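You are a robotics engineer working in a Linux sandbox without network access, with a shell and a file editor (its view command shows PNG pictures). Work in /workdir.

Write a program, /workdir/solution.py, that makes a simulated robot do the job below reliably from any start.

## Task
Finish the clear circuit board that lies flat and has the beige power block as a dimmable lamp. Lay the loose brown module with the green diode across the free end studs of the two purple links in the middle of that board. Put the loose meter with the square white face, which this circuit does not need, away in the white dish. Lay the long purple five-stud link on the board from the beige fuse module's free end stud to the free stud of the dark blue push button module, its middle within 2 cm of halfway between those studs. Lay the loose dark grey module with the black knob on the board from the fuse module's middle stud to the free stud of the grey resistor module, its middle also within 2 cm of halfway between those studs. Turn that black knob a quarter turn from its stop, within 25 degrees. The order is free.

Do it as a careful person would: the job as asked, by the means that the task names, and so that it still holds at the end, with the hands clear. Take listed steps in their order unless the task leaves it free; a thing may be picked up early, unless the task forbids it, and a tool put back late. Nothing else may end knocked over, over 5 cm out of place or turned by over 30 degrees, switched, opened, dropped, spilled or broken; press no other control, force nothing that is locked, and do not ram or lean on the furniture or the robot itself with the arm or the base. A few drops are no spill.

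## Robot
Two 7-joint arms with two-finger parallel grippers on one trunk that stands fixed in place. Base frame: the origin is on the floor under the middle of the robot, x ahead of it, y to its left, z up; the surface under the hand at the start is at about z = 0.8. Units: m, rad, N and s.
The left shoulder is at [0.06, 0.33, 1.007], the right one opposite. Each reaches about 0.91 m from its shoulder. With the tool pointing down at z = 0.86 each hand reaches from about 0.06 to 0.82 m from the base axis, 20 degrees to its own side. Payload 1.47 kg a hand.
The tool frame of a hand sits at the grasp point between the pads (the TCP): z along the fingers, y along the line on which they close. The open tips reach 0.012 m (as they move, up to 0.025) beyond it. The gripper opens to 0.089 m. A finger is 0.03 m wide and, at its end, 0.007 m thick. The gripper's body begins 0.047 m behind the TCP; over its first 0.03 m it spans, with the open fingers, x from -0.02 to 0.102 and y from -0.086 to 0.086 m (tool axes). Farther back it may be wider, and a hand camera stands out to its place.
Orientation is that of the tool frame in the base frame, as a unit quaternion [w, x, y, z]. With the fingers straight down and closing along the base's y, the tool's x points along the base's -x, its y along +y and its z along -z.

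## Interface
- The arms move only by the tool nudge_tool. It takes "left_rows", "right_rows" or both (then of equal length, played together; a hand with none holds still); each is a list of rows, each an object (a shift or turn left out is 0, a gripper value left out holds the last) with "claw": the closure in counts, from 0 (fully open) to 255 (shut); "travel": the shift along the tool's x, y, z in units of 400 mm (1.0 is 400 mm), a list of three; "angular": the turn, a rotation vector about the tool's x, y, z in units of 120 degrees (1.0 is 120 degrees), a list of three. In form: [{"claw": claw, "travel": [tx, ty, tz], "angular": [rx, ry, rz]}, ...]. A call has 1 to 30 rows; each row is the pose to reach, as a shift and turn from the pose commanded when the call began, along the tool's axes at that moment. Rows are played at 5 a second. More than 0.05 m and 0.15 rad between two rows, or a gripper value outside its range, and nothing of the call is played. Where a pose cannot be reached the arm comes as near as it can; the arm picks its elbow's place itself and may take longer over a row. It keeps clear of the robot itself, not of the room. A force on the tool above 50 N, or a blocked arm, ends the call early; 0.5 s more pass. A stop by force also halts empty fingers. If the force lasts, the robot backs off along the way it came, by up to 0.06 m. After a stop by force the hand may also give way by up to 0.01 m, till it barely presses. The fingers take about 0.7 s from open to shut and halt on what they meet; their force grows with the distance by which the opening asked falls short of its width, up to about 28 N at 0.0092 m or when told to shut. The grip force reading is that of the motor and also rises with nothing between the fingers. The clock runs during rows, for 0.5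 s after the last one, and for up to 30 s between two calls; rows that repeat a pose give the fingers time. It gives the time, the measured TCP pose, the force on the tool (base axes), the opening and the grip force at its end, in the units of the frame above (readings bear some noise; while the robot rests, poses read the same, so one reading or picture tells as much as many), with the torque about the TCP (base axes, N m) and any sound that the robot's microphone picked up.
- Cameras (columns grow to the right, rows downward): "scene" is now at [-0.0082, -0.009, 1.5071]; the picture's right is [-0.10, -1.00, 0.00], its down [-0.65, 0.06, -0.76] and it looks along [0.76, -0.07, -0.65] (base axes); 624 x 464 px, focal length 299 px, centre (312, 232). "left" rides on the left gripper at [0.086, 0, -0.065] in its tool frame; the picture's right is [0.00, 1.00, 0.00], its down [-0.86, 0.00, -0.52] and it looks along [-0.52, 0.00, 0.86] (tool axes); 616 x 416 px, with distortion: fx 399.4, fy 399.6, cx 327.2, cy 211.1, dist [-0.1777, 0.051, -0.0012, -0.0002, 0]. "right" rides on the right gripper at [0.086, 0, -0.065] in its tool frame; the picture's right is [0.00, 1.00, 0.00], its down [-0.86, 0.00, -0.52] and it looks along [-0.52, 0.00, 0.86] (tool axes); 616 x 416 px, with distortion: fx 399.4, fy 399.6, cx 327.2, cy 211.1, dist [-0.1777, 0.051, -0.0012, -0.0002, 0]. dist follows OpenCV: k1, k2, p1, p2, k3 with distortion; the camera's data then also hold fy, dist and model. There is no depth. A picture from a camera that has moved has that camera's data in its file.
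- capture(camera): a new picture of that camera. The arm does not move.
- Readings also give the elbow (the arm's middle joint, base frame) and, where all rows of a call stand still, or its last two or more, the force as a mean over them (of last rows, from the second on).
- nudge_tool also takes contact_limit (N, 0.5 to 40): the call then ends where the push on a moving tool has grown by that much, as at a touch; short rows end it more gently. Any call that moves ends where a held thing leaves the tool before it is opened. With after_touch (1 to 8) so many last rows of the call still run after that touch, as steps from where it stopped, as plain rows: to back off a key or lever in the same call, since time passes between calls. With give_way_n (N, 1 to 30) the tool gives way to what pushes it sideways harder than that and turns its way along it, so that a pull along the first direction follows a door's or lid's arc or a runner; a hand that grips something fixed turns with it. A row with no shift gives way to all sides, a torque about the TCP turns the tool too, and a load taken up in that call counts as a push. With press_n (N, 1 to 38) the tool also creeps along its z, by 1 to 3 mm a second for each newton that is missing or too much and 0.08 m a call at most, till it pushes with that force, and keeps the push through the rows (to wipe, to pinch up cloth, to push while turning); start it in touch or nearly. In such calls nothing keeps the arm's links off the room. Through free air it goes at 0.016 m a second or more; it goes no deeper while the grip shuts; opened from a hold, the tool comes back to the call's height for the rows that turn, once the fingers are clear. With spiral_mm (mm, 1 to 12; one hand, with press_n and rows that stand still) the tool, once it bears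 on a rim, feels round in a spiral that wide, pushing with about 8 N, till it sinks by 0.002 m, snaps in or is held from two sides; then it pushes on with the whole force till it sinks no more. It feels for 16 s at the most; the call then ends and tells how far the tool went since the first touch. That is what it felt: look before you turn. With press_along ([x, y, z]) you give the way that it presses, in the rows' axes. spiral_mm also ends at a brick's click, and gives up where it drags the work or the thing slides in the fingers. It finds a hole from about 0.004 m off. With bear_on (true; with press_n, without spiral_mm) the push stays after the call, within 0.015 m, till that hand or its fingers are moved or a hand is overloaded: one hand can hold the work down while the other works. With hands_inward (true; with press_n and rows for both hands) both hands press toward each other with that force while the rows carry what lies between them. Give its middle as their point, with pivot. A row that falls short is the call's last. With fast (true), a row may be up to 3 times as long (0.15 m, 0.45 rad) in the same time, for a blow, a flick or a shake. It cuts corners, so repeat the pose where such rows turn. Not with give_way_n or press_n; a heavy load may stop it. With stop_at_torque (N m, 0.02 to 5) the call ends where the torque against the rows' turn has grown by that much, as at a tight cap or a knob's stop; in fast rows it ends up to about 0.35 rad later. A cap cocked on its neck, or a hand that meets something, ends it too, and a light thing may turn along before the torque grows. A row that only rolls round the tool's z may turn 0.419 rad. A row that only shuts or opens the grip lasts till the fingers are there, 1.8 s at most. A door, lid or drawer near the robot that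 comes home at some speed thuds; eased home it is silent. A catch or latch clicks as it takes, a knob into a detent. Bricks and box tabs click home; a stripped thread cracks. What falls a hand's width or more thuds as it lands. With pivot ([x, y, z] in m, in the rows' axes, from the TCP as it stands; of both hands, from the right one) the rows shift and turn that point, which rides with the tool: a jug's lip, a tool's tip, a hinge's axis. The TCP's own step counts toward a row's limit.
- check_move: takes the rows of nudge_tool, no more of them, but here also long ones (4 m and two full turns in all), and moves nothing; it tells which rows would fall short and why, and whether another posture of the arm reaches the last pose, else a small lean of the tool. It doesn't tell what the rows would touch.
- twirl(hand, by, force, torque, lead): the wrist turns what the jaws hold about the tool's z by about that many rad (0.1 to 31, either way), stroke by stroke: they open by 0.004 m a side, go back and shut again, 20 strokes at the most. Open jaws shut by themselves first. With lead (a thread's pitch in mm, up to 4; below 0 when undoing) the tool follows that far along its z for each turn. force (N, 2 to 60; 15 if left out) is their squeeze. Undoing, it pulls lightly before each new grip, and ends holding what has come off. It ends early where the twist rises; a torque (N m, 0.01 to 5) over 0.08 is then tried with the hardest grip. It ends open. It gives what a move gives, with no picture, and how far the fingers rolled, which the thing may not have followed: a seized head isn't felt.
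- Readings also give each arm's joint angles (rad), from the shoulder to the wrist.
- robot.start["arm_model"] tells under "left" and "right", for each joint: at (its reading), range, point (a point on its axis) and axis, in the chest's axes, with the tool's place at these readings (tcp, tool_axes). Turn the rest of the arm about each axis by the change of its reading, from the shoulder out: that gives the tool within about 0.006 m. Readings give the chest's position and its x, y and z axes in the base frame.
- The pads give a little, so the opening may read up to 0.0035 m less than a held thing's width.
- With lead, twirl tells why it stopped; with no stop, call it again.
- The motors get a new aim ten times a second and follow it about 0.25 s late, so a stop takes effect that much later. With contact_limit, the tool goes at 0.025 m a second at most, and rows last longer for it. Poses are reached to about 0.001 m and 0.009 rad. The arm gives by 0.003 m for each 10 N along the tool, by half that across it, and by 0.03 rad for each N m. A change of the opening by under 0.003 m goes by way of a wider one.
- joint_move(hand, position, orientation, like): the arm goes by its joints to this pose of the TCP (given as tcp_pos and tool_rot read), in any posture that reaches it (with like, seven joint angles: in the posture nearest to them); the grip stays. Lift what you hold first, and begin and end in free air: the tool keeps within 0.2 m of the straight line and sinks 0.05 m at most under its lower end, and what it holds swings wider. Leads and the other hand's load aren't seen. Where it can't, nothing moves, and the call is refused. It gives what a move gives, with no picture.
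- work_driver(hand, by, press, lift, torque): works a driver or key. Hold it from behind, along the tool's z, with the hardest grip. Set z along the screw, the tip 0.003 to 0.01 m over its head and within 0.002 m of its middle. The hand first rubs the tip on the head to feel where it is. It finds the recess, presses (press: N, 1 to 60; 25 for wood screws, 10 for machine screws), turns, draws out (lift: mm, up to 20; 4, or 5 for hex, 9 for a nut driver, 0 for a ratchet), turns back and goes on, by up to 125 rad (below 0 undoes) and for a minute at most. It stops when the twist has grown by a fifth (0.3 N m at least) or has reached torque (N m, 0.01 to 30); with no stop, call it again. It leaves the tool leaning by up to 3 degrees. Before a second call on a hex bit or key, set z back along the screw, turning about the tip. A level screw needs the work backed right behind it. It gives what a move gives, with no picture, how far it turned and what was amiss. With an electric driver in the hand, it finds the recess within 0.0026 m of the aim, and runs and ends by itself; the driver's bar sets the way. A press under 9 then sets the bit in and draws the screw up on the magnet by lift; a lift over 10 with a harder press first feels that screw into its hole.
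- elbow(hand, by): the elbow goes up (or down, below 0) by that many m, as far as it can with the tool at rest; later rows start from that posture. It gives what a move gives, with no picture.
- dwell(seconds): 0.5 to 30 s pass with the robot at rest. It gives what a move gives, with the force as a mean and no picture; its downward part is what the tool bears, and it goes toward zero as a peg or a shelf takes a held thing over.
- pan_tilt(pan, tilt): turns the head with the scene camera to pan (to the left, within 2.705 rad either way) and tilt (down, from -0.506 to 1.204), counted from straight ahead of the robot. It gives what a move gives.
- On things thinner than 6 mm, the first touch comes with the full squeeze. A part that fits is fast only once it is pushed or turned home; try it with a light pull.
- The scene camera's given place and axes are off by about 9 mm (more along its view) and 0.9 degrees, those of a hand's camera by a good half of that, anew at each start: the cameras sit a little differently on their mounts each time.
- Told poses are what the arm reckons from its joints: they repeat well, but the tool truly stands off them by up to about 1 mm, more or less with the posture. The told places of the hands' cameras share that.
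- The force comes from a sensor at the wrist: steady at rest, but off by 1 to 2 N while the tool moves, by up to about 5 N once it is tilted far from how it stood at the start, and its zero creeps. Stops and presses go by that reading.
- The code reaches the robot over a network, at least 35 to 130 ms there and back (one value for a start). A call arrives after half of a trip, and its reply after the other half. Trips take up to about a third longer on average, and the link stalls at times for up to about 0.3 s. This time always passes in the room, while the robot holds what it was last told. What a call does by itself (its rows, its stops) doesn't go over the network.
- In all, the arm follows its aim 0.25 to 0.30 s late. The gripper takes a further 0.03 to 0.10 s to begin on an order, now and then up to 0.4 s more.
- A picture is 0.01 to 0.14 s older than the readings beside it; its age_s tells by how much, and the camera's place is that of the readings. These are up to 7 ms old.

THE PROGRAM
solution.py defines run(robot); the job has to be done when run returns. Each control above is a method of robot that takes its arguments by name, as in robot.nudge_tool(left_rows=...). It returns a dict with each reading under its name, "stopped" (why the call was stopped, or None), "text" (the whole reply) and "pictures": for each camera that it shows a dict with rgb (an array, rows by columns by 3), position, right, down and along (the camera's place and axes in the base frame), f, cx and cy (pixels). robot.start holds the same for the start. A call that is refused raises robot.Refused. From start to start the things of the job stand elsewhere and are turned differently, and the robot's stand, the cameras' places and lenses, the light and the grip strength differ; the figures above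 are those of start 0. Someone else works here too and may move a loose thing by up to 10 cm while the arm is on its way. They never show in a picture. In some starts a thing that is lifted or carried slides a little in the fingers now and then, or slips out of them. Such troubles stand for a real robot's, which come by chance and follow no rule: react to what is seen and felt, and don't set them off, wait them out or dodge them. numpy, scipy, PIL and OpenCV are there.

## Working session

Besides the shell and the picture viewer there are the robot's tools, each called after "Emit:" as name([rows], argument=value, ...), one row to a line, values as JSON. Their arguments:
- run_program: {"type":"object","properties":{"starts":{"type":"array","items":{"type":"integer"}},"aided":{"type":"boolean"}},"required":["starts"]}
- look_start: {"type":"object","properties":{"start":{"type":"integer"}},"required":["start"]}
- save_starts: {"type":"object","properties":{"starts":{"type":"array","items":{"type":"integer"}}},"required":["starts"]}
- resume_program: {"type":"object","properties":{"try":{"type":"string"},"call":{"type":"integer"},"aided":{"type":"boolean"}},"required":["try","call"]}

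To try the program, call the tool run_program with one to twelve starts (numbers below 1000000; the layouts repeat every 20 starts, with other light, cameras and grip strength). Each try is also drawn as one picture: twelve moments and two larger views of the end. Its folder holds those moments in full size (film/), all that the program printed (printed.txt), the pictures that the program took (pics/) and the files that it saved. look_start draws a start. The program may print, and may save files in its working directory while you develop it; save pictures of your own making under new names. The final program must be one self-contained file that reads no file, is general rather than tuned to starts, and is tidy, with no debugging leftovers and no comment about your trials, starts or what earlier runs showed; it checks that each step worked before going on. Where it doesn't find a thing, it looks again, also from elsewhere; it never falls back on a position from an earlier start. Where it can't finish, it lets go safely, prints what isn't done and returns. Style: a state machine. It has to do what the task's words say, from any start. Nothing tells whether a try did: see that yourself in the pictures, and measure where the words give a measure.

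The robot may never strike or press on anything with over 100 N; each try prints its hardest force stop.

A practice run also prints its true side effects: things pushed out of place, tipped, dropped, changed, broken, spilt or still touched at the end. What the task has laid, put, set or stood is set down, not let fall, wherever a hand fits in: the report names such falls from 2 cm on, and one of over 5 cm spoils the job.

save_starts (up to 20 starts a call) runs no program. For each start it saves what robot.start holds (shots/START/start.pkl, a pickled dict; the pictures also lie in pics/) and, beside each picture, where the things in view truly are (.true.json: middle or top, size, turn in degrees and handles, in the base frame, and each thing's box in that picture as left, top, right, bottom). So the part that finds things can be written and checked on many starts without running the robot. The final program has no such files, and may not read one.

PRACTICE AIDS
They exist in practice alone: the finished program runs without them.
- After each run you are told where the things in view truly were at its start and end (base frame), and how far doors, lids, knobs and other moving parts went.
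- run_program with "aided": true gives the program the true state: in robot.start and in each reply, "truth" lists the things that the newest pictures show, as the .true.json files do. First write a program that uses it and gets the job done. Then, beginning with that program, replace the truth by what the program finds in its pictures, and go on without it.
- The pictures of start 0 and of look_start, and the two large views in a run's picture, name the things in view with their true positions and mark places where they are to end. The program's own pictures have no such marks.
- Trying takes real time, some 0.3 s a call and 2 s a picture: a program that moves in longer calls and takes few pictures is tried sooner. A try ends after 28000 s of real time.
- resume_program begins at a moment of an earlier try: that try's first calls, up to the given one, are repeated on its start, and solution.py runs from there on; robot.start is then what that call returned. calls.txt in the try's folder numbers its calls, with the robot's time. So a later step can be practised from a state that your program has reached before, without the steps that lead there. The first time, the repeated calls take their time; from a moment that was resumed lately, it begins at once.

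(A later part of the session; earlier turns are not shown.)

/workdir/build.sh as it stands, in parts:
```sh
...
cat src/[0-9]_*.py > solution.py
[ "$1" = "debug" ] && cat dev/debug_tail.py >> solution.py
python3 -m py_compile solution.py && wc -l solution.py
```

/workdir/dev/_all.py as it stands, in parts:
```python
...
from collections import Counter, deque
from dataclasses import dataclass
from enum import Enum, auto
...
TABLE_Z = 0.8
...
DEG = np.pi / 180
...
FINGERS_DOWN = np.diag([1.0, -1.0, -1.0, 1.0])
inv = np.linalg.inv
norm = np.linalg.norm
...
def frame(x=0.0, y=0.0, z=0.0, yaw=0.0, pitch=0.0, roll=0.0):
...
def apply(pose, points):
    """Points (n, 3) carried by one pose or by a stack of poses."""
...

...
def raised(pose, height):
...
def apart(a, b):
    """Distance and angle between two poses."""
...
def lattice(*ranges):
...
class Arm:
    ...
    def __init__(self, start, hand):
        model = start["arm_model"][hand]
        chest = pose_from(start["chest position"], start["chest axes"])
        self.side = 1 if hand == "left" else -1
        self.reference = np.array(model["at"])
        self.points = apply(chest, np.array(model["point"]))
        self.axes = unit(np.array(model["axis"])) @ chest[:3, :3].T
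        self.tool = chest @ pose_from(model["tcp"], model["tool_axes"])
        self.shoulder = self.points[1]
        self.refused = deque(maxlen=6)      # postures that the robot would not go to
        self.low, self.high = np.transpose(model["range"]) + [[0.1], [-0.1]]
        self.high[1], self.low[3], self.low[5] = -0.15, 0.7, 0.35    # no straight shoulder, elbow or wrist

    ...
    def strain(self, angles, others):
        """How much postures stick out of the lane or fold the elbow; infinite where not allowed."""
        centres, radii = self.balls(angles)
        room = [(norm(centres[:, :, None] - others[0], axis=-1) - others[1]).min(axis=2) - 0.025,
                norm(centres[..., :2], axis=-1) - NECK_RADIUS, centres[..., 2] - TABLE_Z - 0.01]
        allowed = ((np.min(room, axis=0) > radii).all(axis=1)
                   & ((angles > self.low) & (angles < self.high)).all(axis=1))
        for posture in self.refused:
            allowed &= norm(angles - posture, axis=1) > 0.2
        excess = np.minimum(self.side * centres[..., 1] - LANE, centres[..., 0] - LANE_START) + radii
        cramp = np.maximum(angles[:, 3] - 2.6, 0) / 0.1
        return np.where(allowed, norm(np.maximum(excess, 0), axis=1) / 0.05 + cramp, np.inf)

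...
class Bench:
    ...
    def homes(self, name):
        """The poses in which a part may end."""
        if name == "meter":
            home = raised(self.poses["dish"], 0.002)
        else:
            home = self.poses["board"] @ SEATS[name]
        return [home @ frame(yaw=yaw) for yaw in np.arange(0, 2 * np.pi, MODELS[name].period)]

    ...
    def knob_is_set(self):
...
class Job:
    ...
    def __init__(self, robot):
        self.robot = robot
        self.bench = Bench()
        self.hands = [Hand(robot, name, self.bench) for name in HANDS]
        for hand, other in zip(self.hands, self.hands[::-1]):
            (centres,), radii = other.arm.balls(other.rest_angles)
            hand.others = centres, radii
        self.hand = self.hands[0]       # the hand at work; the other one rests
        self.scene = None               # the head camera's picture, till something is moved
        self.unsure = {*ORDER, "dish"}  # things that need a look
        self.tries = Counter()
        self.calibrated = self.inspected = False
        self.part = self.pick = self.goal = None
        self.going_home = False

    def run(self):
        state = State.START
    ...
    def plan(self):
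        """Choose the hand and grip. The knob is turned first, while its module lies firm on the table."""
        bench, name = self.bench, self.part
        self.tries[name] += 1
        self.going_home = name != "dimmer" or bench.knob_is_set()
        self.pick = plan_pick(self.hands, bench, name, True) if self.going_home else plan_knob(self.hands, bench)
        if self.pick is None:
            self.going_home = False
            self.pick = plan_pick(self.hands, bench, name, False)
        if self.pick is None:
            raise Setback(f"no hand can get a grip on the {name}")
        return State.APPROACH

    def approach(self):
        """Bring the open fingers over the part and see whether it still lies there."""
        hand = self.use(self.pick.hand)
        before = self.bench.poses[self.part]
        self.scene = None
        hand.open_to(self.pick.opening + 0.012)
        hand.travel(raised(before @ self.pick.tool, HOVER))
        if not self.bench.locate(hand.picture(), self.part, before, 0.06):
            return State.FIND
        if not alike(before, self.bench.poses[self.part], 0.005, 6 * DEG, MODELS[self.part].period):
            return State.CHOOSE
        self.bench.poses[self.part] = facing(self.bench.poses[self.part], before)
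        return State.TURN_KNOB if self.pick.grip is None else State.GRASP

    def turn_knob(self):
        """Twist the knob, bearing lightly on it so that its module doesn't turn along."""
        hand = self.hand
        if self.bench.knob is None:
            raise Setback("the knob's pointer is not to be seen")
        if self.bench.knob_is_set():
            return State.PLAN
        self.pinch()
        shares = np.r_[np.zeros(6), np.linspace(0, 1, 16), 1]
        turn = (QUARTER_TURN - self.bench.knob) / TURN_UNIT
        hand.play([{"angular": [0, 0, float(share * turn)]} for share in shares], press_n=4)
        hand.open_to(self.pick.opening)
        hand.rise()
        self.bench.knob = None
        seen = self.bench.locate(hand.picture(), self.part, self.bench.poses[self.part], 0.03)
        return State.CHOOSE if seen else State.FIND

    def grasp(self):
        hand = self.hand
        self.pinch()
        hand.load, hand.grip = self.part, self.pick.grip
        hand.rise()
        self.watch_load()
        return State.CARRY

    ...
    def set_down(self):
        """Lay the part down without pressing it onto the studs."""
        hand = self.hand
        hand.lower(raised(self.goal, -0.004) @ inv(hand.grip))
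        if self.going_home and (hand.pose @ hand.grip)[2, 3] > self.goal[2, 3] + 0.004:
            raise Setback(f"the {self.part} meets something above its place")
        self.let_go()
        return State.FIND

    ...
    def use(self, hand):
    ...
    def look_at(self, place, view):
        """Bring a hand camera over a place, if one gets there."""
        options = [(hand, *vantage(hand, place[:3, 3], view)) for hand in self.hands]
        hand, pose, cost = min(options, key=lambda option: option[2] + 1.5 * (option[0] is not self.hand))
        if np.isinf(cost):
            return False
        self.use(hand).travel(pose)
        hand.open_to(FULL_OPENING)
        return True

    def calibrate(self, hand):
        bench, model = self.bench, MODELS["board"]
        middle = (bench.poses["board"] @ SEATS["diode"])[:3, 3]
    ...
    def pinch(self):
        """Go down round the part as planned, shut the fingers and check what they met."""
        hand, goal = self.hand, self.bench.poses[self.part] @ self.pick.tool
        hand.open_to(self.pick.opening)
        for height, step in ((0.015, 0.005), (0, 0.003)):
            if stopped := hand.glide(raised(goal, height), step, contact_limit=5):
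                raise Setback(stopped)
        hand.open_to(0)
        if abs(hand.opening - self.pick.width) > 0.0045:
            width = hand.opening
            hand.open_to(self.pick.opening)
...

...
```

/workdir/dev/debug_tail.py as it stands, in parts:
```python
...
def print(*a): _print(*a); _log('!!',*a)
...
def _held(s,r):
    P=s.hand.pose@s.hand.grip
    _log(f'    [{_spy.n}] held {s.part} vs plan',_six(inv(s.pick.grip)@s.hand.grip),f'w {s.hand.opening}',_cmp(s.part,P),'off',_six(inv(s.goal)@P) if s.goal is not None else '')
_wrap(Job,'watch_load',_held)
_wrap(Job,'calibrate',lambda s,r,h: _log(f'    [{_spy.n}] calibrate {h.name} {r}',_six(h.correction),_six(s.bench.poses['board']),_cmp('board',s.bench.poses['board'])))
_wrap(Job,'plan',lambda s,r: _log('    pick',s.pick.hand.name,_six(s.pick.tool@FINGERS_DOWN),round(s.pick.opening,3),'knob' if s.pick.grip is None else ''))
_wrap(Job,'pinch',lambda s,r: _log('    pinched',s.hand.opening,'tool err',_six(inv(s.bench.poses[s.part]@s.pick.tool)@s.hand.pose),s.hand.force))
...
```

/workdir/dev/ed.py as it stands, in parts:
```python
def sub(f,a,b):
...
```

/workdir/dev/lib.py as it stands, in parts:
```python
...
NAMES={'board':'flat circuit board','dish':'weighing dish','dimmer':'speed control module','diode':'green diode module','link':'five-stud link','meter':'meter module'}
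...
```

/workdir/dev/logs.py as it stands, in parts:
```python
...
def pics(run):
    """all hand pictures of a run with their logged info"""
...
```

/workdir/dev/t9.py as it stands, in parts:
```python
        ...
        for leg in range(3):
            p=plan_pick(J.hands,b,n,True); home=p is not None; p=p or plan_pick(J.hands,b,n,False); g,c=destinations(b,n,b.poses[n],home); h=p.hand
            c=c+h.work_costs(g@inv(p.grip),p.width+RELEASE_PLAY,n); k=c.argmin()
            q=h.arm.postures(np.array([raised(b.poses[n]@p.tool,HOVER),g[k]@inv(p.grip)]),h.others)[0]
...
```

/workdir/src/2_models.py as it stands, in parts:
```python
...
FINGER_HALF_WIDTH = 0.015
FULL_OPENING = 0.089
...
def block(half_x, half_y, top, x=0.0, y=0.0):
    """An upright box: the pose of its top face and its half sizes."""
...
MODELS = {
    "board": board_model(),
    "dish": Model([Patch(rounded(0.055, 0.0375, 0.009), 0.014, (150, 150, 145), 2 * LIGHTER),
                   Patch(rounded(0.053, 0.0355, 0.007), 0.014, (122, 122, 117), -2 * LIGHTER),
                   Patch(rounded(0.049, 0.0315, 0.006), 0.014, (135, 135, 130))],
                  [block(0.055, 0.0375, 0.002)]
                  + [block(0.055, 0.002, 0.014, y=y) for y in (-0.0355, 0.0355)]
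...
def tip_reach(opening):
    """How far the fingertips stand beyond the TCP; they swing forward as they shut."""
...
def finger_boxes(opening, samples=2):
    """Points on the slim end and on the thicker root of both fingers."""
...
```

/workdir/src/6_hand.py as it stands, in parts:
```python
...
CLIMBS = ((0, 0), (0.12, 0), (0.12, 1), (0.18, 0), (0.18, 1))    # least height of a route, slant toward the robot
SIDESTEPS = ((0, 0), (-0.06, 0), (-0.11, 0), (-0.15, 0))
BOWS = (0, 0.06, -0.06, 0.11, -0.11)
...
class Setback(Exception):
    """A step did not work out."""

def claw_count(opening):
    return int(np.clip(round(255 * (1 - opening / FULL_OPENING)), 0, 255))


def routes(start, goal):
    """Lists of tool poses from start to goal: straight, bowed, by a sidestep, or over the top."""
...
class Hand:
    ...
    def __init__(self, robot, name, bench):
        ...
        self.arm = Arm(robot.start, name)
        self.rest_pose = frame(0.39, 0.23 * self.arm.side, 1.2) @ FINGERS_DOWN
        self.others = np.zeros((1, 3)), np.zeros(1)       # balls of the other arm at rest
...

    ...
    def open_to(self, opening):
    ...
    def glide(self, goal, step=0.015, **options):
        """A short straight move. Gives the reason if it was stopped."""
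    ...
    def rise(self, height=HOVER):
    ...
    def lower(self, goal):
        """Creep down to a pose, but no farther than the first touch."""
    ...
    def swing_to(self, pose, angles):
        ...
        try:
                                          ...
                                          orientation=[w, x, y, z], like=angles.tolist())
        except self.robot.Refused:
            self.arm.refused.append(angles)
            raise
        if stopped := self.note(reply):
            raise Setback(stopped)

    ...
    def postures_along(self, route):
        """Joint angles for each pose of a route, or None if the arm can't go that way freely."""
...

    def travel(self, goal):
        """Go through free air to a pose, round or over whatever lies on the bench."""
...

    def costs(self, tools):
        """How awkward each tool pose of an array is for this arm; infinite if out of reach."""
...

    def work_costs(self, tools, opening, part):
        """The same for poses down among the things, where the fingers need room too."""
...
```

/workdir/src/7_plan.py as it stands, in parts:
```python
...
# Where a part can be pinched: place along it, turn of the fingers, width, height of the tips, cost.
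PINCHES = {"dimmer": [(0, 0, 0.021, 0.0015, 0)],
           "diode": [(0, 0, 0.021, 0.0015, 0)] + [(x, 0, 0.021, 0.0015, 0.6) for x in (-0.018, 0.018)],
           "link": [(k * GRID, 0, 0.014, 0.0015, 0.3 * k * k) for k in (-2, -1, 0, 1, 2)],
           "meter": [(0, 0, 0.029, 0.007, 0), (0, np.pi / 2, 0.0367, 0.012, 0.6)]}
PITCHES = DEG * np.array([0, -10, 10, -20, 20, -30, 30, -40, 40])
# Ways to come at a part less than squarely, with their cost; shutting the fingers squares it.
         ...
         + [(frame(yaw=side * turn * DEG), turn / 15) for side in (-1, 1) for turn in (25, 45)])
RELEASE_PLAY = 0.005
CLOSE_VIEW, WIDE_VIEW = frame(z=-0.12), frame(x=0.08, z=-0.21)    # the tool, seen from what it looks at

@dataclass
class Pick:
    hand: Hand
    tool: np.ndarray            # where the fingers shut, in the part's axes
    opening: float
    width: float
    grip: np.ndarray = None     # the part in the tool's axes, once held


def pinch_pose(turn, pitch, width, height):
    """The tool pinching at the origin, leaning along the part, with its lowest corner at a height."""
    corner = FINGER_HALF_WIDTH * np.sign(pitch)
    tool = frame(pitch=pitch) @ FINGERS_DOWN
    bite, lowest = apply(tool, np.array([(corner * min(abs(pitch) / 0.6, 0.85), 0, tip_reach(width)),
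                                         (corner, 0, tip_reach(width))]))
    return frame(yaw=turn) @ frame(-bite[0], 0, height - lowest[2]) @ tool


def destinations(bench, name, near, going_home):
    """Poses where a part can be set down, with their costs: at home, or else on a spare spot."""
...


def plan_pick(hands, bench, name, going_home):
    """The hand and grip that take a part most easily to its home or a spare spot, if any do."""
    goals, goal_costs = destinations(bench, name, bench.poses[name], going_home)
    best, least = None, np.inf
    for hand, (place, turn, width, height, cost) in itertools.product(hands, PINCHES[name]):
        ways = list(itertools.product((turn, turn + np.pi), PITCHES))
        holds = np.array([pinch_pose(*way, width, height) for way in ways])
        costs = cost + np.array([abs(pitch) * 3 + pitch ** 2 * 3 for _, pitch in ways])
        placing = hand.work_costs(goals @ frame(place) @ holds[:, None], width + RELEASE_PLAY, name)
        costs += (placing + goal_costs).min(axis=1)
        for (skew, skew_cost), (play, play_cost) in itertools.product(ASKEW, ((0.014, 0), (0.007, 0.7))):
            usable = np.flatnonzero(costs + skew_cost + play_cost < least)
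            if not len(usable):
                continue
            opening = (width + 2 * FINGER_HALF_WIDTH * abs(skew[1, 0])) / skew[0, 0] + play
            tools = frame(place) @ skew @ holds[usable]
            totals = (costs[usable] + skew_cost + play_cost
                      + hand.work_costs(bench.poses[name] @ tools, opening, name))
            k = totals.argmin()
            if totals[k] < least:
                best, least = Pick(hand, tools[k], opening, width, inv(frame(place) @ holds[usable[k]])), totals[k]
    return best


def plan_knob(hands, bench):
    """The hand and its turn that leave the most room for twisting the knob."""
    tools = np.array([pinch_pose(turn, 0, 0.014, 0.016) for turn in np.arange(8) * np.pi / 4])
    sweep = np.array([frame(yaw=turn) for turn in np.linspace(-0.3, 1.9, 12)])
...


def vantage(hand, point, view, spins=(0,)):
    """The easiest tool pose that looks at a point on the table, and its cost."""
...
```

```bash
cd /workdir/dev && python3 - <<'E'
from ed import *
sub(6,'frame(0.39, 0.23 * self.arm.side, 1.2)','frame(0.32, 0.23 * self.arm.side, 1.22)')
sub(6,'(-0.11, 0), (-0.15, 0))','(-0.11, 0))')
sub(4,'-0.15, 0.7, 0.35 ','-0.15, 0.6, 0.35 ')
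sub(4,'cramp = np.maximum(angles[:, 3] - 2.6, 0) / 0.1','cramp = np.maximum(angles[:, 3] - 2.6, 0) / 0.1 + (np.maximum(0.95 - angles[:, 3], 0) / 0.25) ** 3')
sub(4,'stick out of the lane or fold the elbow; infinite where not allowed.','stick out of the lane or strain the elbow; infinite where not allowed.')
sub(5,'raised(self.poses["dish"], 0.002)','raised(self.poses["dish"], 0.0035)')
sub(2,'[block(0.055, 0.0375, 0.002)]','[block(0.055, 0.0375, 0.003)]')
s=open('/workdir/src/7_plan.py').read()
a=s.index('PITCHES ='); b=s.index('RELEASE_PLAY =')
s=s[:a]+'''PITCHES = DEG * np.arange(-40, 41, 10)       # leans of the hand in the plane of its pads
ROLLS = DEG * np.array([0, -4, 4, -8, 8])    # and across it, where one fingertip rises off the table
PLAYS = ((0.014, 0), (0.007, 0.5))           # how much wider than the part the fingers come, and the cost
'''+s[b:]
a=s.index('@dataclass'); b=s.index('def destinations')
s=s[:a]+'''@dataclass
class Pick:
    hand: Hand
    tool: np.ndarray      # where the fingers shut, in the part's axes
    opening: float
    width: float


def pinch_pose(turn, pitch, roll, opening, height):
    """The tool pinching at the origin, near its lowest corner, which is at the given height."""
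    tool = frame(roll=roll) @ frame(pitch=pitch) @ FINGERS_DOWN
    bite = np.array([(FINGER_HALF_WIDTH * np.clip(pitch / 0.25, -0.8, 0.8), 0, tip_reach(opening))])
    (x, y, _), = apply(tool, bite)
    return frame(yaw=turn) @ frame(-x, -y, height - 0.001 * bool(roll) - lowest(tool, opening)) @ tool


'''+s[b:]
a=s.index('    best, least = None'); b=s.index('def plan_knob')
s=s[:a]+'''    best, least = None, np.inf
    for roll, (play, play_cost), hand, pinch in itertools.product(ROLLS, PLAYS, hands, PINCHES[name]):
        place, turn, width, height, cost = pinch
        ways = lattice((turn, turn + np.pi), PITCHES)
        costs = cost + play_cost + 3 * (np.abs(ways[:, 1]) + ways[:, 1] ** 2) + abs(roll) * (8 + 1200 * play)
        ways, costs = ways[costs < least], costs[costs < least]
        if not len(ways):
            continue
        tools = np.array([frame(place) @ pinch_pose(*way, roll, width + play, height) for way in ways])
        costs += hand.work_costs(bench.poses[name] @ tools, width + play, name)
        tools, costs = tools[costs < least], costs[costs < least]
        if not len(tools):
            continue
        costs += (hand.work_costs(goals @ tools[:, None], width + RELEASE_PLAY, name) + goal_costs).min(axis=1)
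        if costs.min() < least:
            best, least = Pick(hand, tools[costs.argmin()], width + play, width), costs.min()
    return best


'''+s[b:]
s=s.replace('pinch_pose(turn, 0, 0.014, 0.016)','pinch_pose(turn, 0, 0, 0.014, 0.016)')
open('/workdir/src/7_plan.py','w').write(s)
s=open('/workdir/src/2_models.py').read()
s+='''def lowest(tool, opening):
    """The height of the lowest corner of the fingers."""
    return apply(tool, np.vstack(finger_boxes(opening)))[:, 2].min()


'''
open('/workdir/src/2_models.py','w').write(s)
sub(7,'"dimmer": [(0, 0, 0.021, 0.0015, 0)],','"dimmer": [(0, 0, 0.021, 0.0018, 0)],')
sub(7,'[(0, 0, 0.021, 0.0015, 0)] + [(x, 0, 0.021, 0.0015, 0.6)','[(0, 0, 0.021, 0.0018, 0)] + [(x, 0, 0.021, 0.0018, 0.6)')
sub(8,'''        self.going_home = False

    def run''','''        self.going_home = self.twisting = False

    def run''')
sub(8,'''        self.going_home = name != "dimmer" or bench.knob_is_set()
        self.pick = plan_pick(self.hands, bench, name, True) if self.going_home else plan_knob(self.hands, bench)
        if self.pick is None:
            self.going_home = False
''','''        self.twisting = name == "dimmer" and not bench.knob_is_set()
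        self.going_home = not self.twisting
        self.pick = plan_knob(self.hands, bench) if self.twisting else plan_pick(self.hands, bench, name, True)
        if self.pick is None:
            self.going_home = self.twisting = False
''')
sub(8,'State.TURN_KNOB if self.pick.grip is None else','State.TURN_KNOB if self.twisting else')
sub(8,'self.part, self.pick.grip','self.part, inv(self.pick.tool)')
sub(8,'''        for height, step in ((0.015, 0.005), (0, 0.003)):
            if stopped := hand.glide(raised(goal, height), step, contact_limit=5):
                raise Setback(stopped)
''','''        over_table = lowest(goal, self.pick.opening) - TABLE_Z
        feel = over_table < 0.003
        for height, step in ((0.015, 0.005), (0.004 * feel, 0.003)):
            if stopped := hand.glide(raised(goal, height), step, contact_limit=5):
                raise Setback(stopped)
        if feel:
            hand.lower(raised(goal, -over_table - 0.003))
            if hand.pose[2, 3] > goal[2, 3] - over_table + 0.004:
                raise Setback(f"the fingers don't get down beside the {self.part}")
            hand.rise(over_table)
''')
sub(8,'''"""Go down round the part as planned, shut the fingers and check what they met."""''','''"""Go down round the part, feeling for the table beside a flat one; shut and check the grip."""''')
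sub(8,'self.goal[2, 3] + 0.004:','self.goal[2, 3] + 0.005:')
sub(8,'''        options = [(hand, *vantage(hand, place[:3, 3], view)) for hand in self.hands]
        hand, pose, cost = min(options, key=lambda option: option[2] + 1.5 * (option[0] is not self.hand))
        if np.isinf(cost):
            return False
        self.use(hand).travel(pose)
        hand.open_to(FULL_OPENING)
        return True
''','''        options = [(hand, *vantage(hand, place[:3, 3], view)) for hand in self.hands]
        options.sort(key=lambda option: option[2] + (option[0] is not self.hand))
        for hand, pose, cost in options:
            if np.isfinite(cost):
                with suppress(NoWay):
                    self.use(hand).travel(pose)
                    hand.open_to(FULL_OPENING)
                    return True
        return False
''')
sub(1,'from dataclasses','from contextlib import suppress\nfrom dataclasses')
sub(6,'''def claw_count''','''class NoWay(Setback):
    """An arm can't get to a pose."""


def claw_count''')
sub(6,'''        except self.robot.Refused:
            self.arm.refused.append(angles)
            raise
''','''        except self.robot.Refused as refusal:
            self.arm.refused.append(angles)
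            raise NoWay(refusal) from refusal
''')
s=open('/workdir/src/6_hand.py').read()
a=s.index('    def travel'); b=s.index('    def costs')
s=s[:a]+'''    def take_route(self, goal):
        for route in routes(self.pose, goal):
            if postures := self.postures_along(route):
                for pose, angles in zip(route, postures):
                    self.swing_to(pose, angles)
                return
        raise NoWay(f"the {self.name} arm has no free way")

    def travel(self, goal):
        """Go through free air to a pose, round or over the things, or else by way of the rest pose."""
        if max(apart(self.pose, goal)) < 0.02:
            self.glide(goal)
            return
        try:
            self.take_route(goal)
        except NoWay:
            if not self.load and goal is not self.rest_pose:
                self.travel(self.rest_pose)
            self.take_route(goal)

'''+s[b:]
open('/workdir/src/6_hand.py','w').write(s)
sub('t9.py','h=p.hand\n','h=p.hand; p.grip=inv(p.tool)\n')
sub('debug_tail.py','inv(s.pick.grip)@','s.pick.tool@')
sub('debug_tail.py',"if s.pick.grip is None","if s.twisting")
E
python3 t9.py; cat > t11.py <<'E'
from logs import *
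# moves of things that the robot did not cause
for d in sorted(glob.glob('/workdir/runs/*/log.pkl')):
    run=d.split('/')[-2].replace('start','')
    if int(run[:3])<int(sys.argv[1]): continue
    last={}; touched=set()
    for n,f,i in pics(run):
        if not i: continue
        if i['state'] in('grasp','turn_knob'): touched.add(i['part'])
        for k in MODELS:
            t=i['truth'].get(NAMES[k])
            if t:
                if k in last and k not in touched and norm(np.subtract(t['centre'],last[k]['centre']))>.006: print(run,n,i['state'],i['part'],'moved',k,last[k]['centre'][:2],last[k]['yaw'],'->',t['centre'][:2],t['yaw']); touched.add(k)
                last[k]=t
E
python3 t11.py 0
```

```text
 0 cal 0.3 cal 0.0 knob r 0 | dimmer r [0 0 0 0] r0 g16 | link r [-28 180   0   0] r0 g18 | meter r [0 0 0 0] r1 g15 | diode l [  6   0 -10   0] r24 g42 1s
 1 cal 0.0 cal 0.0 knob r 0 | dimmer r [0 0 0 0] r0 g18 | link r [-28 180   0   0] r0 g16 | meter r [  0 -90  20   0] r7 g17 | diode l [  0 180   0   0] r7 g46 2s
 2 cal 0.0 cal 0.0 knob r 0 | dimmer r [0 0 0 0] r0 g16 | link r [-28 180   0   0] r0 g16 | meter r [  6   0 -10   0] r0 g17 | diode l [  0 180   0   0] r7 g46 1s
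 3 cal 0.3 cal 0.0 knob r 0 | dimmer r [0 0 0 0] r0 g16 | link r [-28 180   0   0] r0 g18 | meter r [0 0 0 0] r0 g17 | diode l [  6   0 -10   0] r6 g44 1s
 4 cal 0.9 cal 0.3 knob l 0 | dimmer r [0 0 0 0] r0 g17 | link r [0 0 0 8] r0 g14 | meter r [  0 -90  30   0] r1 g4 | diode l [ -2   0 -30   0] r6 g41 2s
 5 cal 0.0 cal 0.0 knob r 0 | dimmer r [0 0 0 0] r0 g13 | link r [-28   0   0   0] r9 g11 | meter r [  6 180  10   0] r0 g10 | diode l [0 0 0 0] r6 g45 2s
 6 cal 0.3 cal 0.3 knob r 0 | dimmer r [0 0 0 0] r0 g9 | link r [-34   0  10   0] r17 g7 | meter r [  0 -90  20   0] r0 g4 | diode l [  6   0 -10   0] r18 g41 2s
 7 cal 0.9 cal 0.3 knob r 0 | dimmer r [0 0 0 0] r0 g22 | link r [  6 179  10  -4] r3 g18 | meter r [  0 -90  30   0] r11 g19 | diode r [ -2   0 -30   0] r8 g21 2s
 8 cal 0.0 cal 0.0 knob r 0 | dimmer r [0 0 0 0] r0 g16 | link r [-28 180   0   0] r0 g19 | meter r [0 0 0 0] r1 g15 | diode l [0 0 0 0] r6 g46 1s
 9 cal 0.0 cal 0.0 knob r 0 | dimmer r [0 0 0 0] r0 g13 | link r [-28   0   0   0] r5 g10 | meter r [-6  0 10  0] r0 g12 | diode l [0 0 0 0] r6 g45 1s
10 cal 0.0 cal 0.0 knob r 0 | dimmer r [0 0 0 0] r0 g16 | link r [-28 180   0   0] r0 g19 | meter r [-6  0 10  0] r0 g17 | diode l [  6   0 -10   0] r6 g45 1s
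11 cal 0.3 cal 0.3 knob r 0 | dimmer r [0 0 0 0] r0 g16 | link r [-28 180   0   0] r0 g16 | meter r [  0 -90  20   0] r1 g17 | diode l [  3   0 -20   0] r100 g43 1s
12 cal 0.3 cal 0.0 knob r 0 | dimmer r [0 0 0 0] r0 g23 | link r [-28 180   0   0] r0 g21 | meter r [  3 180  20   0] r0 g15 | diode r [  0 180   0   0] r8 g19 2s
13 cal 0.0 cal 0.0 knob r 0 | dimmer r [0 0 0 0] r0 g16 | link r [-28 180   0   0] r0 g16 | meter r [  3 180  20   0] r0 g17 | diode l [0 0 0 0] r6 g46 1s
14 cal 0.3 cal 0.3 knob r 0 | dimmer r [0 0 0 0] r0 g12 | link r [ 28 180   0   0] r0 g11 | meter r [  0  90 -20   0] r0 g13 | diode l [  6   0 -10   0] r18 g41 1s
15 cal 0.3 cal 0.3 knob r 0 | dimmer r [0 0 0 0] r0 g9 | link r [-34 180 -10   0] r0 g7 | meter r [  0 -90  20   0] r0 g4 | diode l [  6   0 -10   0] r18 g40 1s
16 cal 0.0 cal 0.0 knob r 0 | dimmer r [0 0 0 0] r0 g13 | link r [-28   0   0   0] r5 g11 | meter r [0 0 0 0] r0 g12 | diode l [ -6 180 -10   0] r6 g47 1s
17 cal 0.0 cal 0.0 knob r 0 | dimmer r [0 0 0 0] r0 g13 | link r [-28   0   0   0] r5 g11 | meter r [0 0 0 0] r0 g12 | diode l [0 0 0 0] r6 g45 1s
18 cal 0.0 cal 0.0 knob r 0 | dimmer r [0 0 0 0] r0 g16 | link r [-28 180   0   0] r0 g19 | meter r [  3 180  20   0] r0 g10 | diode l [ -6 180 -10   0] r24 g46 2s
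19 cal 0.0 cal 0.0 knob r 0 | dimmer r [0 0 0 0] r0 g13 | link r [-28   0   0   0] r5 g11 | meter r [0 0 0 0] r1 g11 | diode l [0 0 0 0] r6 g45 1s
013_4 158 find link moved link [0.796, -0.248] -74.0 -> [0.808, -0.246] -86.0
```

```bash
cd /workdir && ls && wc -l src/*.py && cat build.sh && cat src/1_geometry.py src/2_models.py
```

```text
__pycache__
build.sh
dev
pics
runs
shots
solution.py
src
start0
  106 src/1_geometry.py
  211 src/2_models.py
  262 src/3_vision.py
  108 src/4_arm.py
  107 src/5_bench.py
  186 src/6_hand.py
   89 src/7_plan.py
  341 src/8_job.py
 1410 total
#!/bin/bash
cd /workdir
cat src/[0-9]_*.py > solution.py
[ "$1" = "debug" ] && cat dev/debug_tail.py >> solution.py
python3 -m py_compile solution.py && wc -l solution.py
"""Finish the snap-circuit lamp: lay the diode, link and knob module, set the knob, stow the meter.

The file has five layers: outline models of the things, vision that fits those models to
pictures, an arm model with a planner, a thin driver for the hands, and the state machine.
Poses are 4 x 4 matrices; lengths are in metres, angles in radians.
"""
import itertools
from collections import Counter, deque
from contextlib import suppress
from dataclasses import dataclass
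from enum import Enum, auto

import cv2
import numpy as np
from scipy.optimize import least_squares
from scipy.spatial.transform import Rotation

TABLE_Z = 0.8
REACH = 0.92       # from the robot's axis; what lies farther off is no part of the job
HANDS = ("left", "right")
DEG = np.pi / 180
UP = np.array([0.0, 0.0, 1.0])
FINGERS_DOWN = np.diag([1.0, -1.0, -1.0, 1.0])
inv = np.linalg.inv
norm = np.linalg.norm


# ---------------------------------------------------------------- geometry

def frame(x=0.0, y=0.0, z=0.0, yaw=0.0, pitch=0.0, roll=0.0):
    cy, cp, cr = np.cos([yaw, pitch, roll])
    sy, sp, sr = np.sin([yaw, pitch, roll])
    return np.array([[cy * cp, cy * sp * sr - sy * cr, cy * sp * cr + sy * sr, x],
                     [sy * cp, sy * sp * sr + cy * cr, sy * sp * cr - cy * sr, y],
                     [-sp, cp * sr, cp * cr, z],
                     [0.0, 0.0, 0.0, 1.0]])


def pose_from(position, axes):
    pose = frame(*position)
    pose[:3, :3] = Rotation.from_matrix(np.transpose(axes)).as_matrix()
    return pose


def unit(vectors):
    return vectors / (norm(vectors, axis=-1, keepdims=True) + 1e-12)


def apply(pose, points):
    """Points (n, 3) carried by one pose or by a stack of poses."""
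    return points @ np.swapaxes(pose[..., :3, :3], -1, -2) + pose[..., None, :3, 3]


def wrap(angle, period=2 * np.pi):
    return (angle + period / 2) % period - period / 2


def yaw_of(pose):
    return np.arctan2(pose[1, 0], pose[0, 0])


def tilt_of(pose):
    return np.arccos(np.clip(pose[2, 2], -1, 1))


def on_table(pose):
    return frame(pose[0, 3], pose[1, 3], TABLE_Z, yaw_of(pose))


def raised(pose, height):
    return frame(z=height) @ pose


def apart(a, b):
    """Distance and angle between two poses."""
    return norm(a[:3, 3] - b[:3, 3]), Rotation.from_matrix(a[:3, :3].T @ b[:3, :3]).magnitude()


def alike(a, b, distance, angle, period=np.pi):
    """Whether two poses are that near to each other, seen from above."""
    return norm(a[:2, 3] - b[:2, 3]) < distance and abs(wrap(yaw_of(a) - yaw_of(b), period)) < angle


def facing(pose, other):
    """The pose, or the same turned end for end, whichever points like the other."""
    return pose if pose[:3, 0] @ other[:3, 0] > 0 else pose @ frame(yaw=np.pi)


def between(a, b, steps):
    """Poses on the straight way from a to b, without a."""
    share = np.arange(1, steps + 1)[:, None] / steps
    turn = Rotation.from_matrix(a[:3, :3].T @ b[:3, :3]).as_rotvec()
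    poses = np.tile(np.eye(4), (steps, 1, 1))
    poses[:, :3, :3] = a[:3, :3] @ Rotation.from_rotvec(share * turn).as_matrix()
    poses[:, :3, 3] = a[:3, 3] + share * (b[:3, 3] - a[:3, 3])
    return poses


def lattice(*ranges):
    return np.array(list(itertools.product(*ranges)), float)


def at_height(outline, z):
    return np.c_[outline, np.full(len(outline), z)]


# ---------------------------------------------------------------- what the things look like

GRID = 0.028      # stud spacing of the kit
PLATE = 0.007     # thickness of a module or link
BOARD = 0.004     # thickness of the clear board
PERCH = 0.002     # a part that is laid on studs, not pressed home, rests this high above them

GREY, RIM, METAL, INK = (135, 135, 135), (175, 172, 165), (170, 170, 170), (185, 182, 182)
PURPLE, BROWN, GREEN, BEIGE = (92, 50, 115), (130, 78, 52), (55, 130, 55), (200, 162, 120)
SLATE, BLACK, WHITE = (66, 70, 72), (32, 32, 32), (185, 186, 176)
LIGHT_BLUE, DARK_BLUE, CLEAR = (105, 135, 160), (58, 88, 115), (128, 127, 142)
FINGER_HALF_WIDTH = 0.015
FULL_OPENING = 0.089


@dataclass
class Patch:
    """A level face. Its edge is used for fitting if it has a cue: the colour step into it."""
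    outline: np.ndarray
    z: float
    colour: tuple
    cue: np.ndarray = None
    wall: float = 0.0     # depth of side walls of the same colour

    def placed(self, pose):
        outline = apply(pose, at_height(self.outline, 0))[:, :2]
        return Patch(outline, self.z + pose[2, 3], self.colour, self.cue, self.wall)


def step_cue(inner, outer):
    step = np.subtract(inner, outer, dtype=float)
    return step / norm(step)


def hue_cue(colour):
    return 2 * step_cue(colour, [np.mean(colour)] * 3)


def octagon(half_x, half_y, cut=1e-4, x=0.0, y=0.0):
    half = [(half_x, half_y - cut), (half_x - cut, half_y),
            (cut - half_x, half_y), (-half_x, half_y - cut)]
    return np.r_[half, np.negative(half)] + (x, y)


def rounded(half_x, half_y, radius, x=0.0):
    angles = (np.arange(20) + 0.5) * np.pi / 10
    rays = np.c_[np.cos(angles), np.sin(angles)]
    return np.sign(rays) * (half_x - radius, half_y - radius) + 1.012 * radius * rays + (x, 0)


def disc(radius, x=0.0):
    return rounded(radius, radius, radius, x)


def stud_patches(colour, places):
    cue = -hue_cue(colour) if np.ptp(colour) > 30 else step_cue(METAL, BLACK)
    return [Patch(disc(0.0041, GRID * k), PLATE + 0.0003, METAL, cue) for k in places]


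def module_patches(colour, studs=(-1, 1)):
    cue = hue_cue(colour) if np.mean(colour) > 120 else step_cue(colour, RIM)
    return [Patch(octagon(0.0385, 0.0105, 0.006), PLATE, RIM),
            Patch(octagon(0.0373, 0.0093, 0.0053), PLATE, colour, cue),
            *stud_patches(colour, studs)]


def link_patches(studs):
    places = np.arange(studs) - (studs - 1) / 2
    side = [(GRID * k + dx, y) for k in places[::-1]
            for dx, y in ((0.0075, 0.005), (0.003, 0.007), (-0.003, 0.007), (-0.0075, 0.005))]
    end = GRID * places[-1] + 0.007
    side[0], side[-1] = (end, 0.003), (-end, 0.003)
    return [Patch(np.r_[side, np.negative(side)], PLATE, PURPLE, hue_cue(PURPLE), 0.003),
            *stud_patches(PURPLE, places)]


def spanning(peg_a, peg_b, level):
    """Pose on the board of a part that joins two pegs (row, column), on the given storey."""
    a, b = (GRID * (np.array(peg) - (4.5, 0)) for peg in (peg_a, peg_b))
    return frame(*(a + b) / 2, BOARD + PLATE * level, np.arctan2(b[1] - a[1], b[0] - a[0]))


def block(half_x, half_y, top, x=0.0, y=0.0):
    """An upright box: the pose of its top face and its half sizes."""
    return frame(x, y, top), np.array([half_x, half_y])


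class Model:
    """A thing's faces (for vision) and boxes (for clearance), about the middle of its foot."""

    def __init__(self, patches, blocks, plane=PLATE, symmetric=True, spacing=0.0015):
        self.patches, self.blocks, self.plane = patches, blocks, plane
        self.period = np.pi if symmetric else 2 * np.pi
        self.half = np.abs(np.vstack([p.outline for p in patches])).max(axis=0)
        self.underside = lattice(np.linspace(-1, 1, 9) * self.half[0],
                                 np.array([-1, 1]) * blocks[0][1][1], [0])
        self.corners = np.vstack([at_height(p.outline, z) for p in patches for z in (0, p.z)])
        samples = [sample for k, patch in enumerate(patches) if patch.cue is not None
                   for sample in self._edge_samples(patch, patches[k + 1:], spacing)]
        self.points, self.outward, self.cues, self.walls = map(np.array, zip(*samples))

    @staticmethod
    def _edge_samples(patch, later, spacing):
        ring = np.r_[patch.outline, patch.outline[:1]]
        sides = np.diff(ring, axis=0)
        lengths = norm(sides, axis=1)
        ends = np.cumsum(lengths)
        covers = [np.float32(p.outline * 1000) for p in later if p.z > patch.z + 0.002]
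        count = 2 * int(ends[-1] / spacing / 2)
        for run_length in (np.arange(count) + 0.5) * ends[-1] / count:
            k = np.searchsorted(ends, run_length)
            along = sides[k] / lengths[k]
            point = ring[k + 1] - along * (ends[k] - run_length)
            if all(cv2.pointPolygonTest(c, tuple(point * 1000), True) < -1.5 for c in covers):
                yield (*point, patch.z), (along[1], -along[0], 0), patch.cue, patch.wall


FITTED = [(spanning((0, -2), (0, 0), 0), module_patches(BEIGE, (-1, 0, 1))),    # fuse
          (spanning((2, -1), (4, -1), 0), module_patches(SLATE)),               # resistors
          (spanning((4, 1), (6, 1), 0), module_patches(SLATE)),
          (spanning((4, -2), (6, -2), 0), module_patches(DARK_BLUE)),           # push button
          (spanning((2, 1), (3, 1), 0), link_patches(2)),
          (spanning((0, 0), (0, 2), 1), module_patches(LIGHT_BLUE)),            # slide switch
          (spanning((2, 0), (2, 2), 1), link_patches(3)),
          (spanning((3, 1), (4, 1), 1), link_patches(2)),
          (spanning((4, -1), (4, 0), 1), link_patches(2)),
          (spanning((6, -2), (6, -1), 1), link_patches(2)),
          (spanning((6, -1), (6, 1), 2), module_patches(WHITE)[:1])]            # white diode


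def board_model():
    patches = [Patch(rounded(0.14, 0.098, 0.006), BOARD, CLEAR),
               Patch(octagon(0.0385, 0.0235, 0.005, -0.098, 0.07), BOARD + PLATE, BEIGE)]
    blocks = [block(0.14, 0.098, 0.0072),
              block(0.0385, 0.0235, 0.014, -0.098, 0.07),     # power block
              block(0.028, 0.013, 0.030, -0.088, 0.081),
              block(0.008, 0.018, 0.072, -0.091, 0.093),      # its plug and lead
              block(0.03, 0.006, 0.06, -0.065, 0.106),
              block(0.1, 0.004, 0.004, 0.06, 0.105),
              block(0.005, 0.008, 0.029, -0.126, 0.028),      # slide switch
              block(0.006, 0.006, 0.021, 0.014, -0.056),      # push button
              block(0.004, 0.004, 0.034, 0.042, 0.0),         # white diode
              block(0.007, 0.007, 0.022, 0.042, 0.056)]       # spare spacers
    for pose, faces in FITTED:
        half = faces[0].outline.max(axis=0)
        patches += [face.placed(pose) for face in faces]
        blocks += [(raised(pose, PLATE), half),
                   (raised(pose, PLATE + 0.004), np.array([half[0] - half[1], 0]) + 0.0025)]
    patches.append(Patch(octagon(0.027, 0.012, x=-0.088, y=0.081), 0.030, BEIGE, wall=0.019))
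    return Model(patches, blocks, plane=0.014, symmetric=False, spacing=0.002)


KNOB_TOP = 0.0293
LIGHTER = step_cue(WHITE, BLACK)
MODELS = {
    "board": board_model(),
    "dish": Model([Patch(rounded(0.055, 0.0375, 0.009), 0.014, (150, 150, 145), 2 * LIGHTER),
                   Patch(rounded(0.053, 0.0355, 0.007), 0.014, (122, 122, 117), -2 * LIGHTER),
                   Patch(rounded(0.049, 0.0315, 0.006), 0.014, (135, 135, 130))],
                  [block(0.055, 0.0375, 0.003)]
                  + [block(0.055, 0.002, 0.014, y=y) for y in (-0.0355, 0.0355)]
                  + [block(0.002, 0.0375, 0.014, x=x) for x in (-0.053, 0.053)],
                  plane=0.014, spacing=0.003),
    "dimmer": Model(module_patches(SLATE) + [Patch(disc(0.007), KNOB_TOP, BLACK, wall=0.022)],
                    [block(0.0385, 0.0105, PLATE), block(0.031, 0.003, 0.0105),
                     block(0.008, 0.008, KNOB_TOP)]),
    "diode": Model(module_patches(BROWN)
                   + [Patch(octagon(0.004, 0.001, x=-0.0175), PLATE, INK),
                      Patch(octagon(0.001, 0.004, x=-0.0175), PLATE, INK),
                      Patch(octagon(0.009, 0.0018, x=0.0133), PLATE, (165, 145, 135)),
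                      Patch(disc(0.0034), PLATE + 0.002, GREEN, hue_cue(np.subtract(GREEN, BROWN)))],
                   [block(0.0385, 0.0105, PLATE), block(0.031, 0.003, 0.0115)], symmetric=False),
    "link": Model(link_patches(5), [block(0.063, 0.007, PLATE), block(0.059, 0.003, 0.0105)]),
    "meter": Model(module_patches((45, 45, 45))
                   + [Patch(octagon(0.0183, 0.0144), 0.0185, BLACK, wall=0.0115),
                      Patch(octagon(0.0171, 0.0132), 0.017, WHITE, LIGHTER)],
                   [block(0.0385, 0.0105, PLATE), block(0.03, 0.002, 0.0105),
                    block(0.0183, 0.0144, 0.019)], plane=0.013),
}

# Where the parts belong on the board. The diode's plus end (its -x) faces the power block's plus.
SEATS = {"dimmer": raised(spanning((0, -1), (2, -1), 1), PERCH),
         "diode": raised(spanning((2, 0), (4, 0), 2), PERCH),
         "link": raised(spanning((0, -2), (4, -2), 1), PERCH)}


def tip_reach(opening):
    """How far the fingertips stand beyond the TCP; they swing forward as they shut."""
    return np.sqrt(0.055 ** 2 - (0.0355 - (FULL_OPENING - opening) / 2) ** 2) - 0.030


def finger_boxes(opening, samples=2):
    """Points on the slim end and on the thicker root of both fingers."""
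    tip, across = tip_reach(opening), FINGER_HALF_WIDTH * np.linspace(-1, 1, samples)
    return [lattice(across, side * (opening / 2 + np.array([0, thickness])), tip - np.array(span))
            for side in (-1, 1) for thickness, span in ((0.007, (0, 0.016)), (0.0135, (0.016, 0.05)))]


def hand_outline(opening):
    """Points on the fingers, their knuckles and the underside of the gripper and its camera."""
    return np.vstack([*finger_boxes(opening, 7),
                      lattice((-0.018, 0, 0.018), np.linspace(-1, 1, 7) * (opening / 2 + 0.03), [-0.025]),
                      lattice((-0.03, 0, 0.03), np.linspace(-0.086, 0.086, 9), [-0.047]),
                      lattice((0.06, 0.08, 0.102), (-0.025, 0, 0.025), [-0.047])])


def lowest(tool, opening):
    """The height of the lowest corner of the fingers."""
    return apply(tool, np.vstack(finger_boxes(opening)))[:, 2].min()
```

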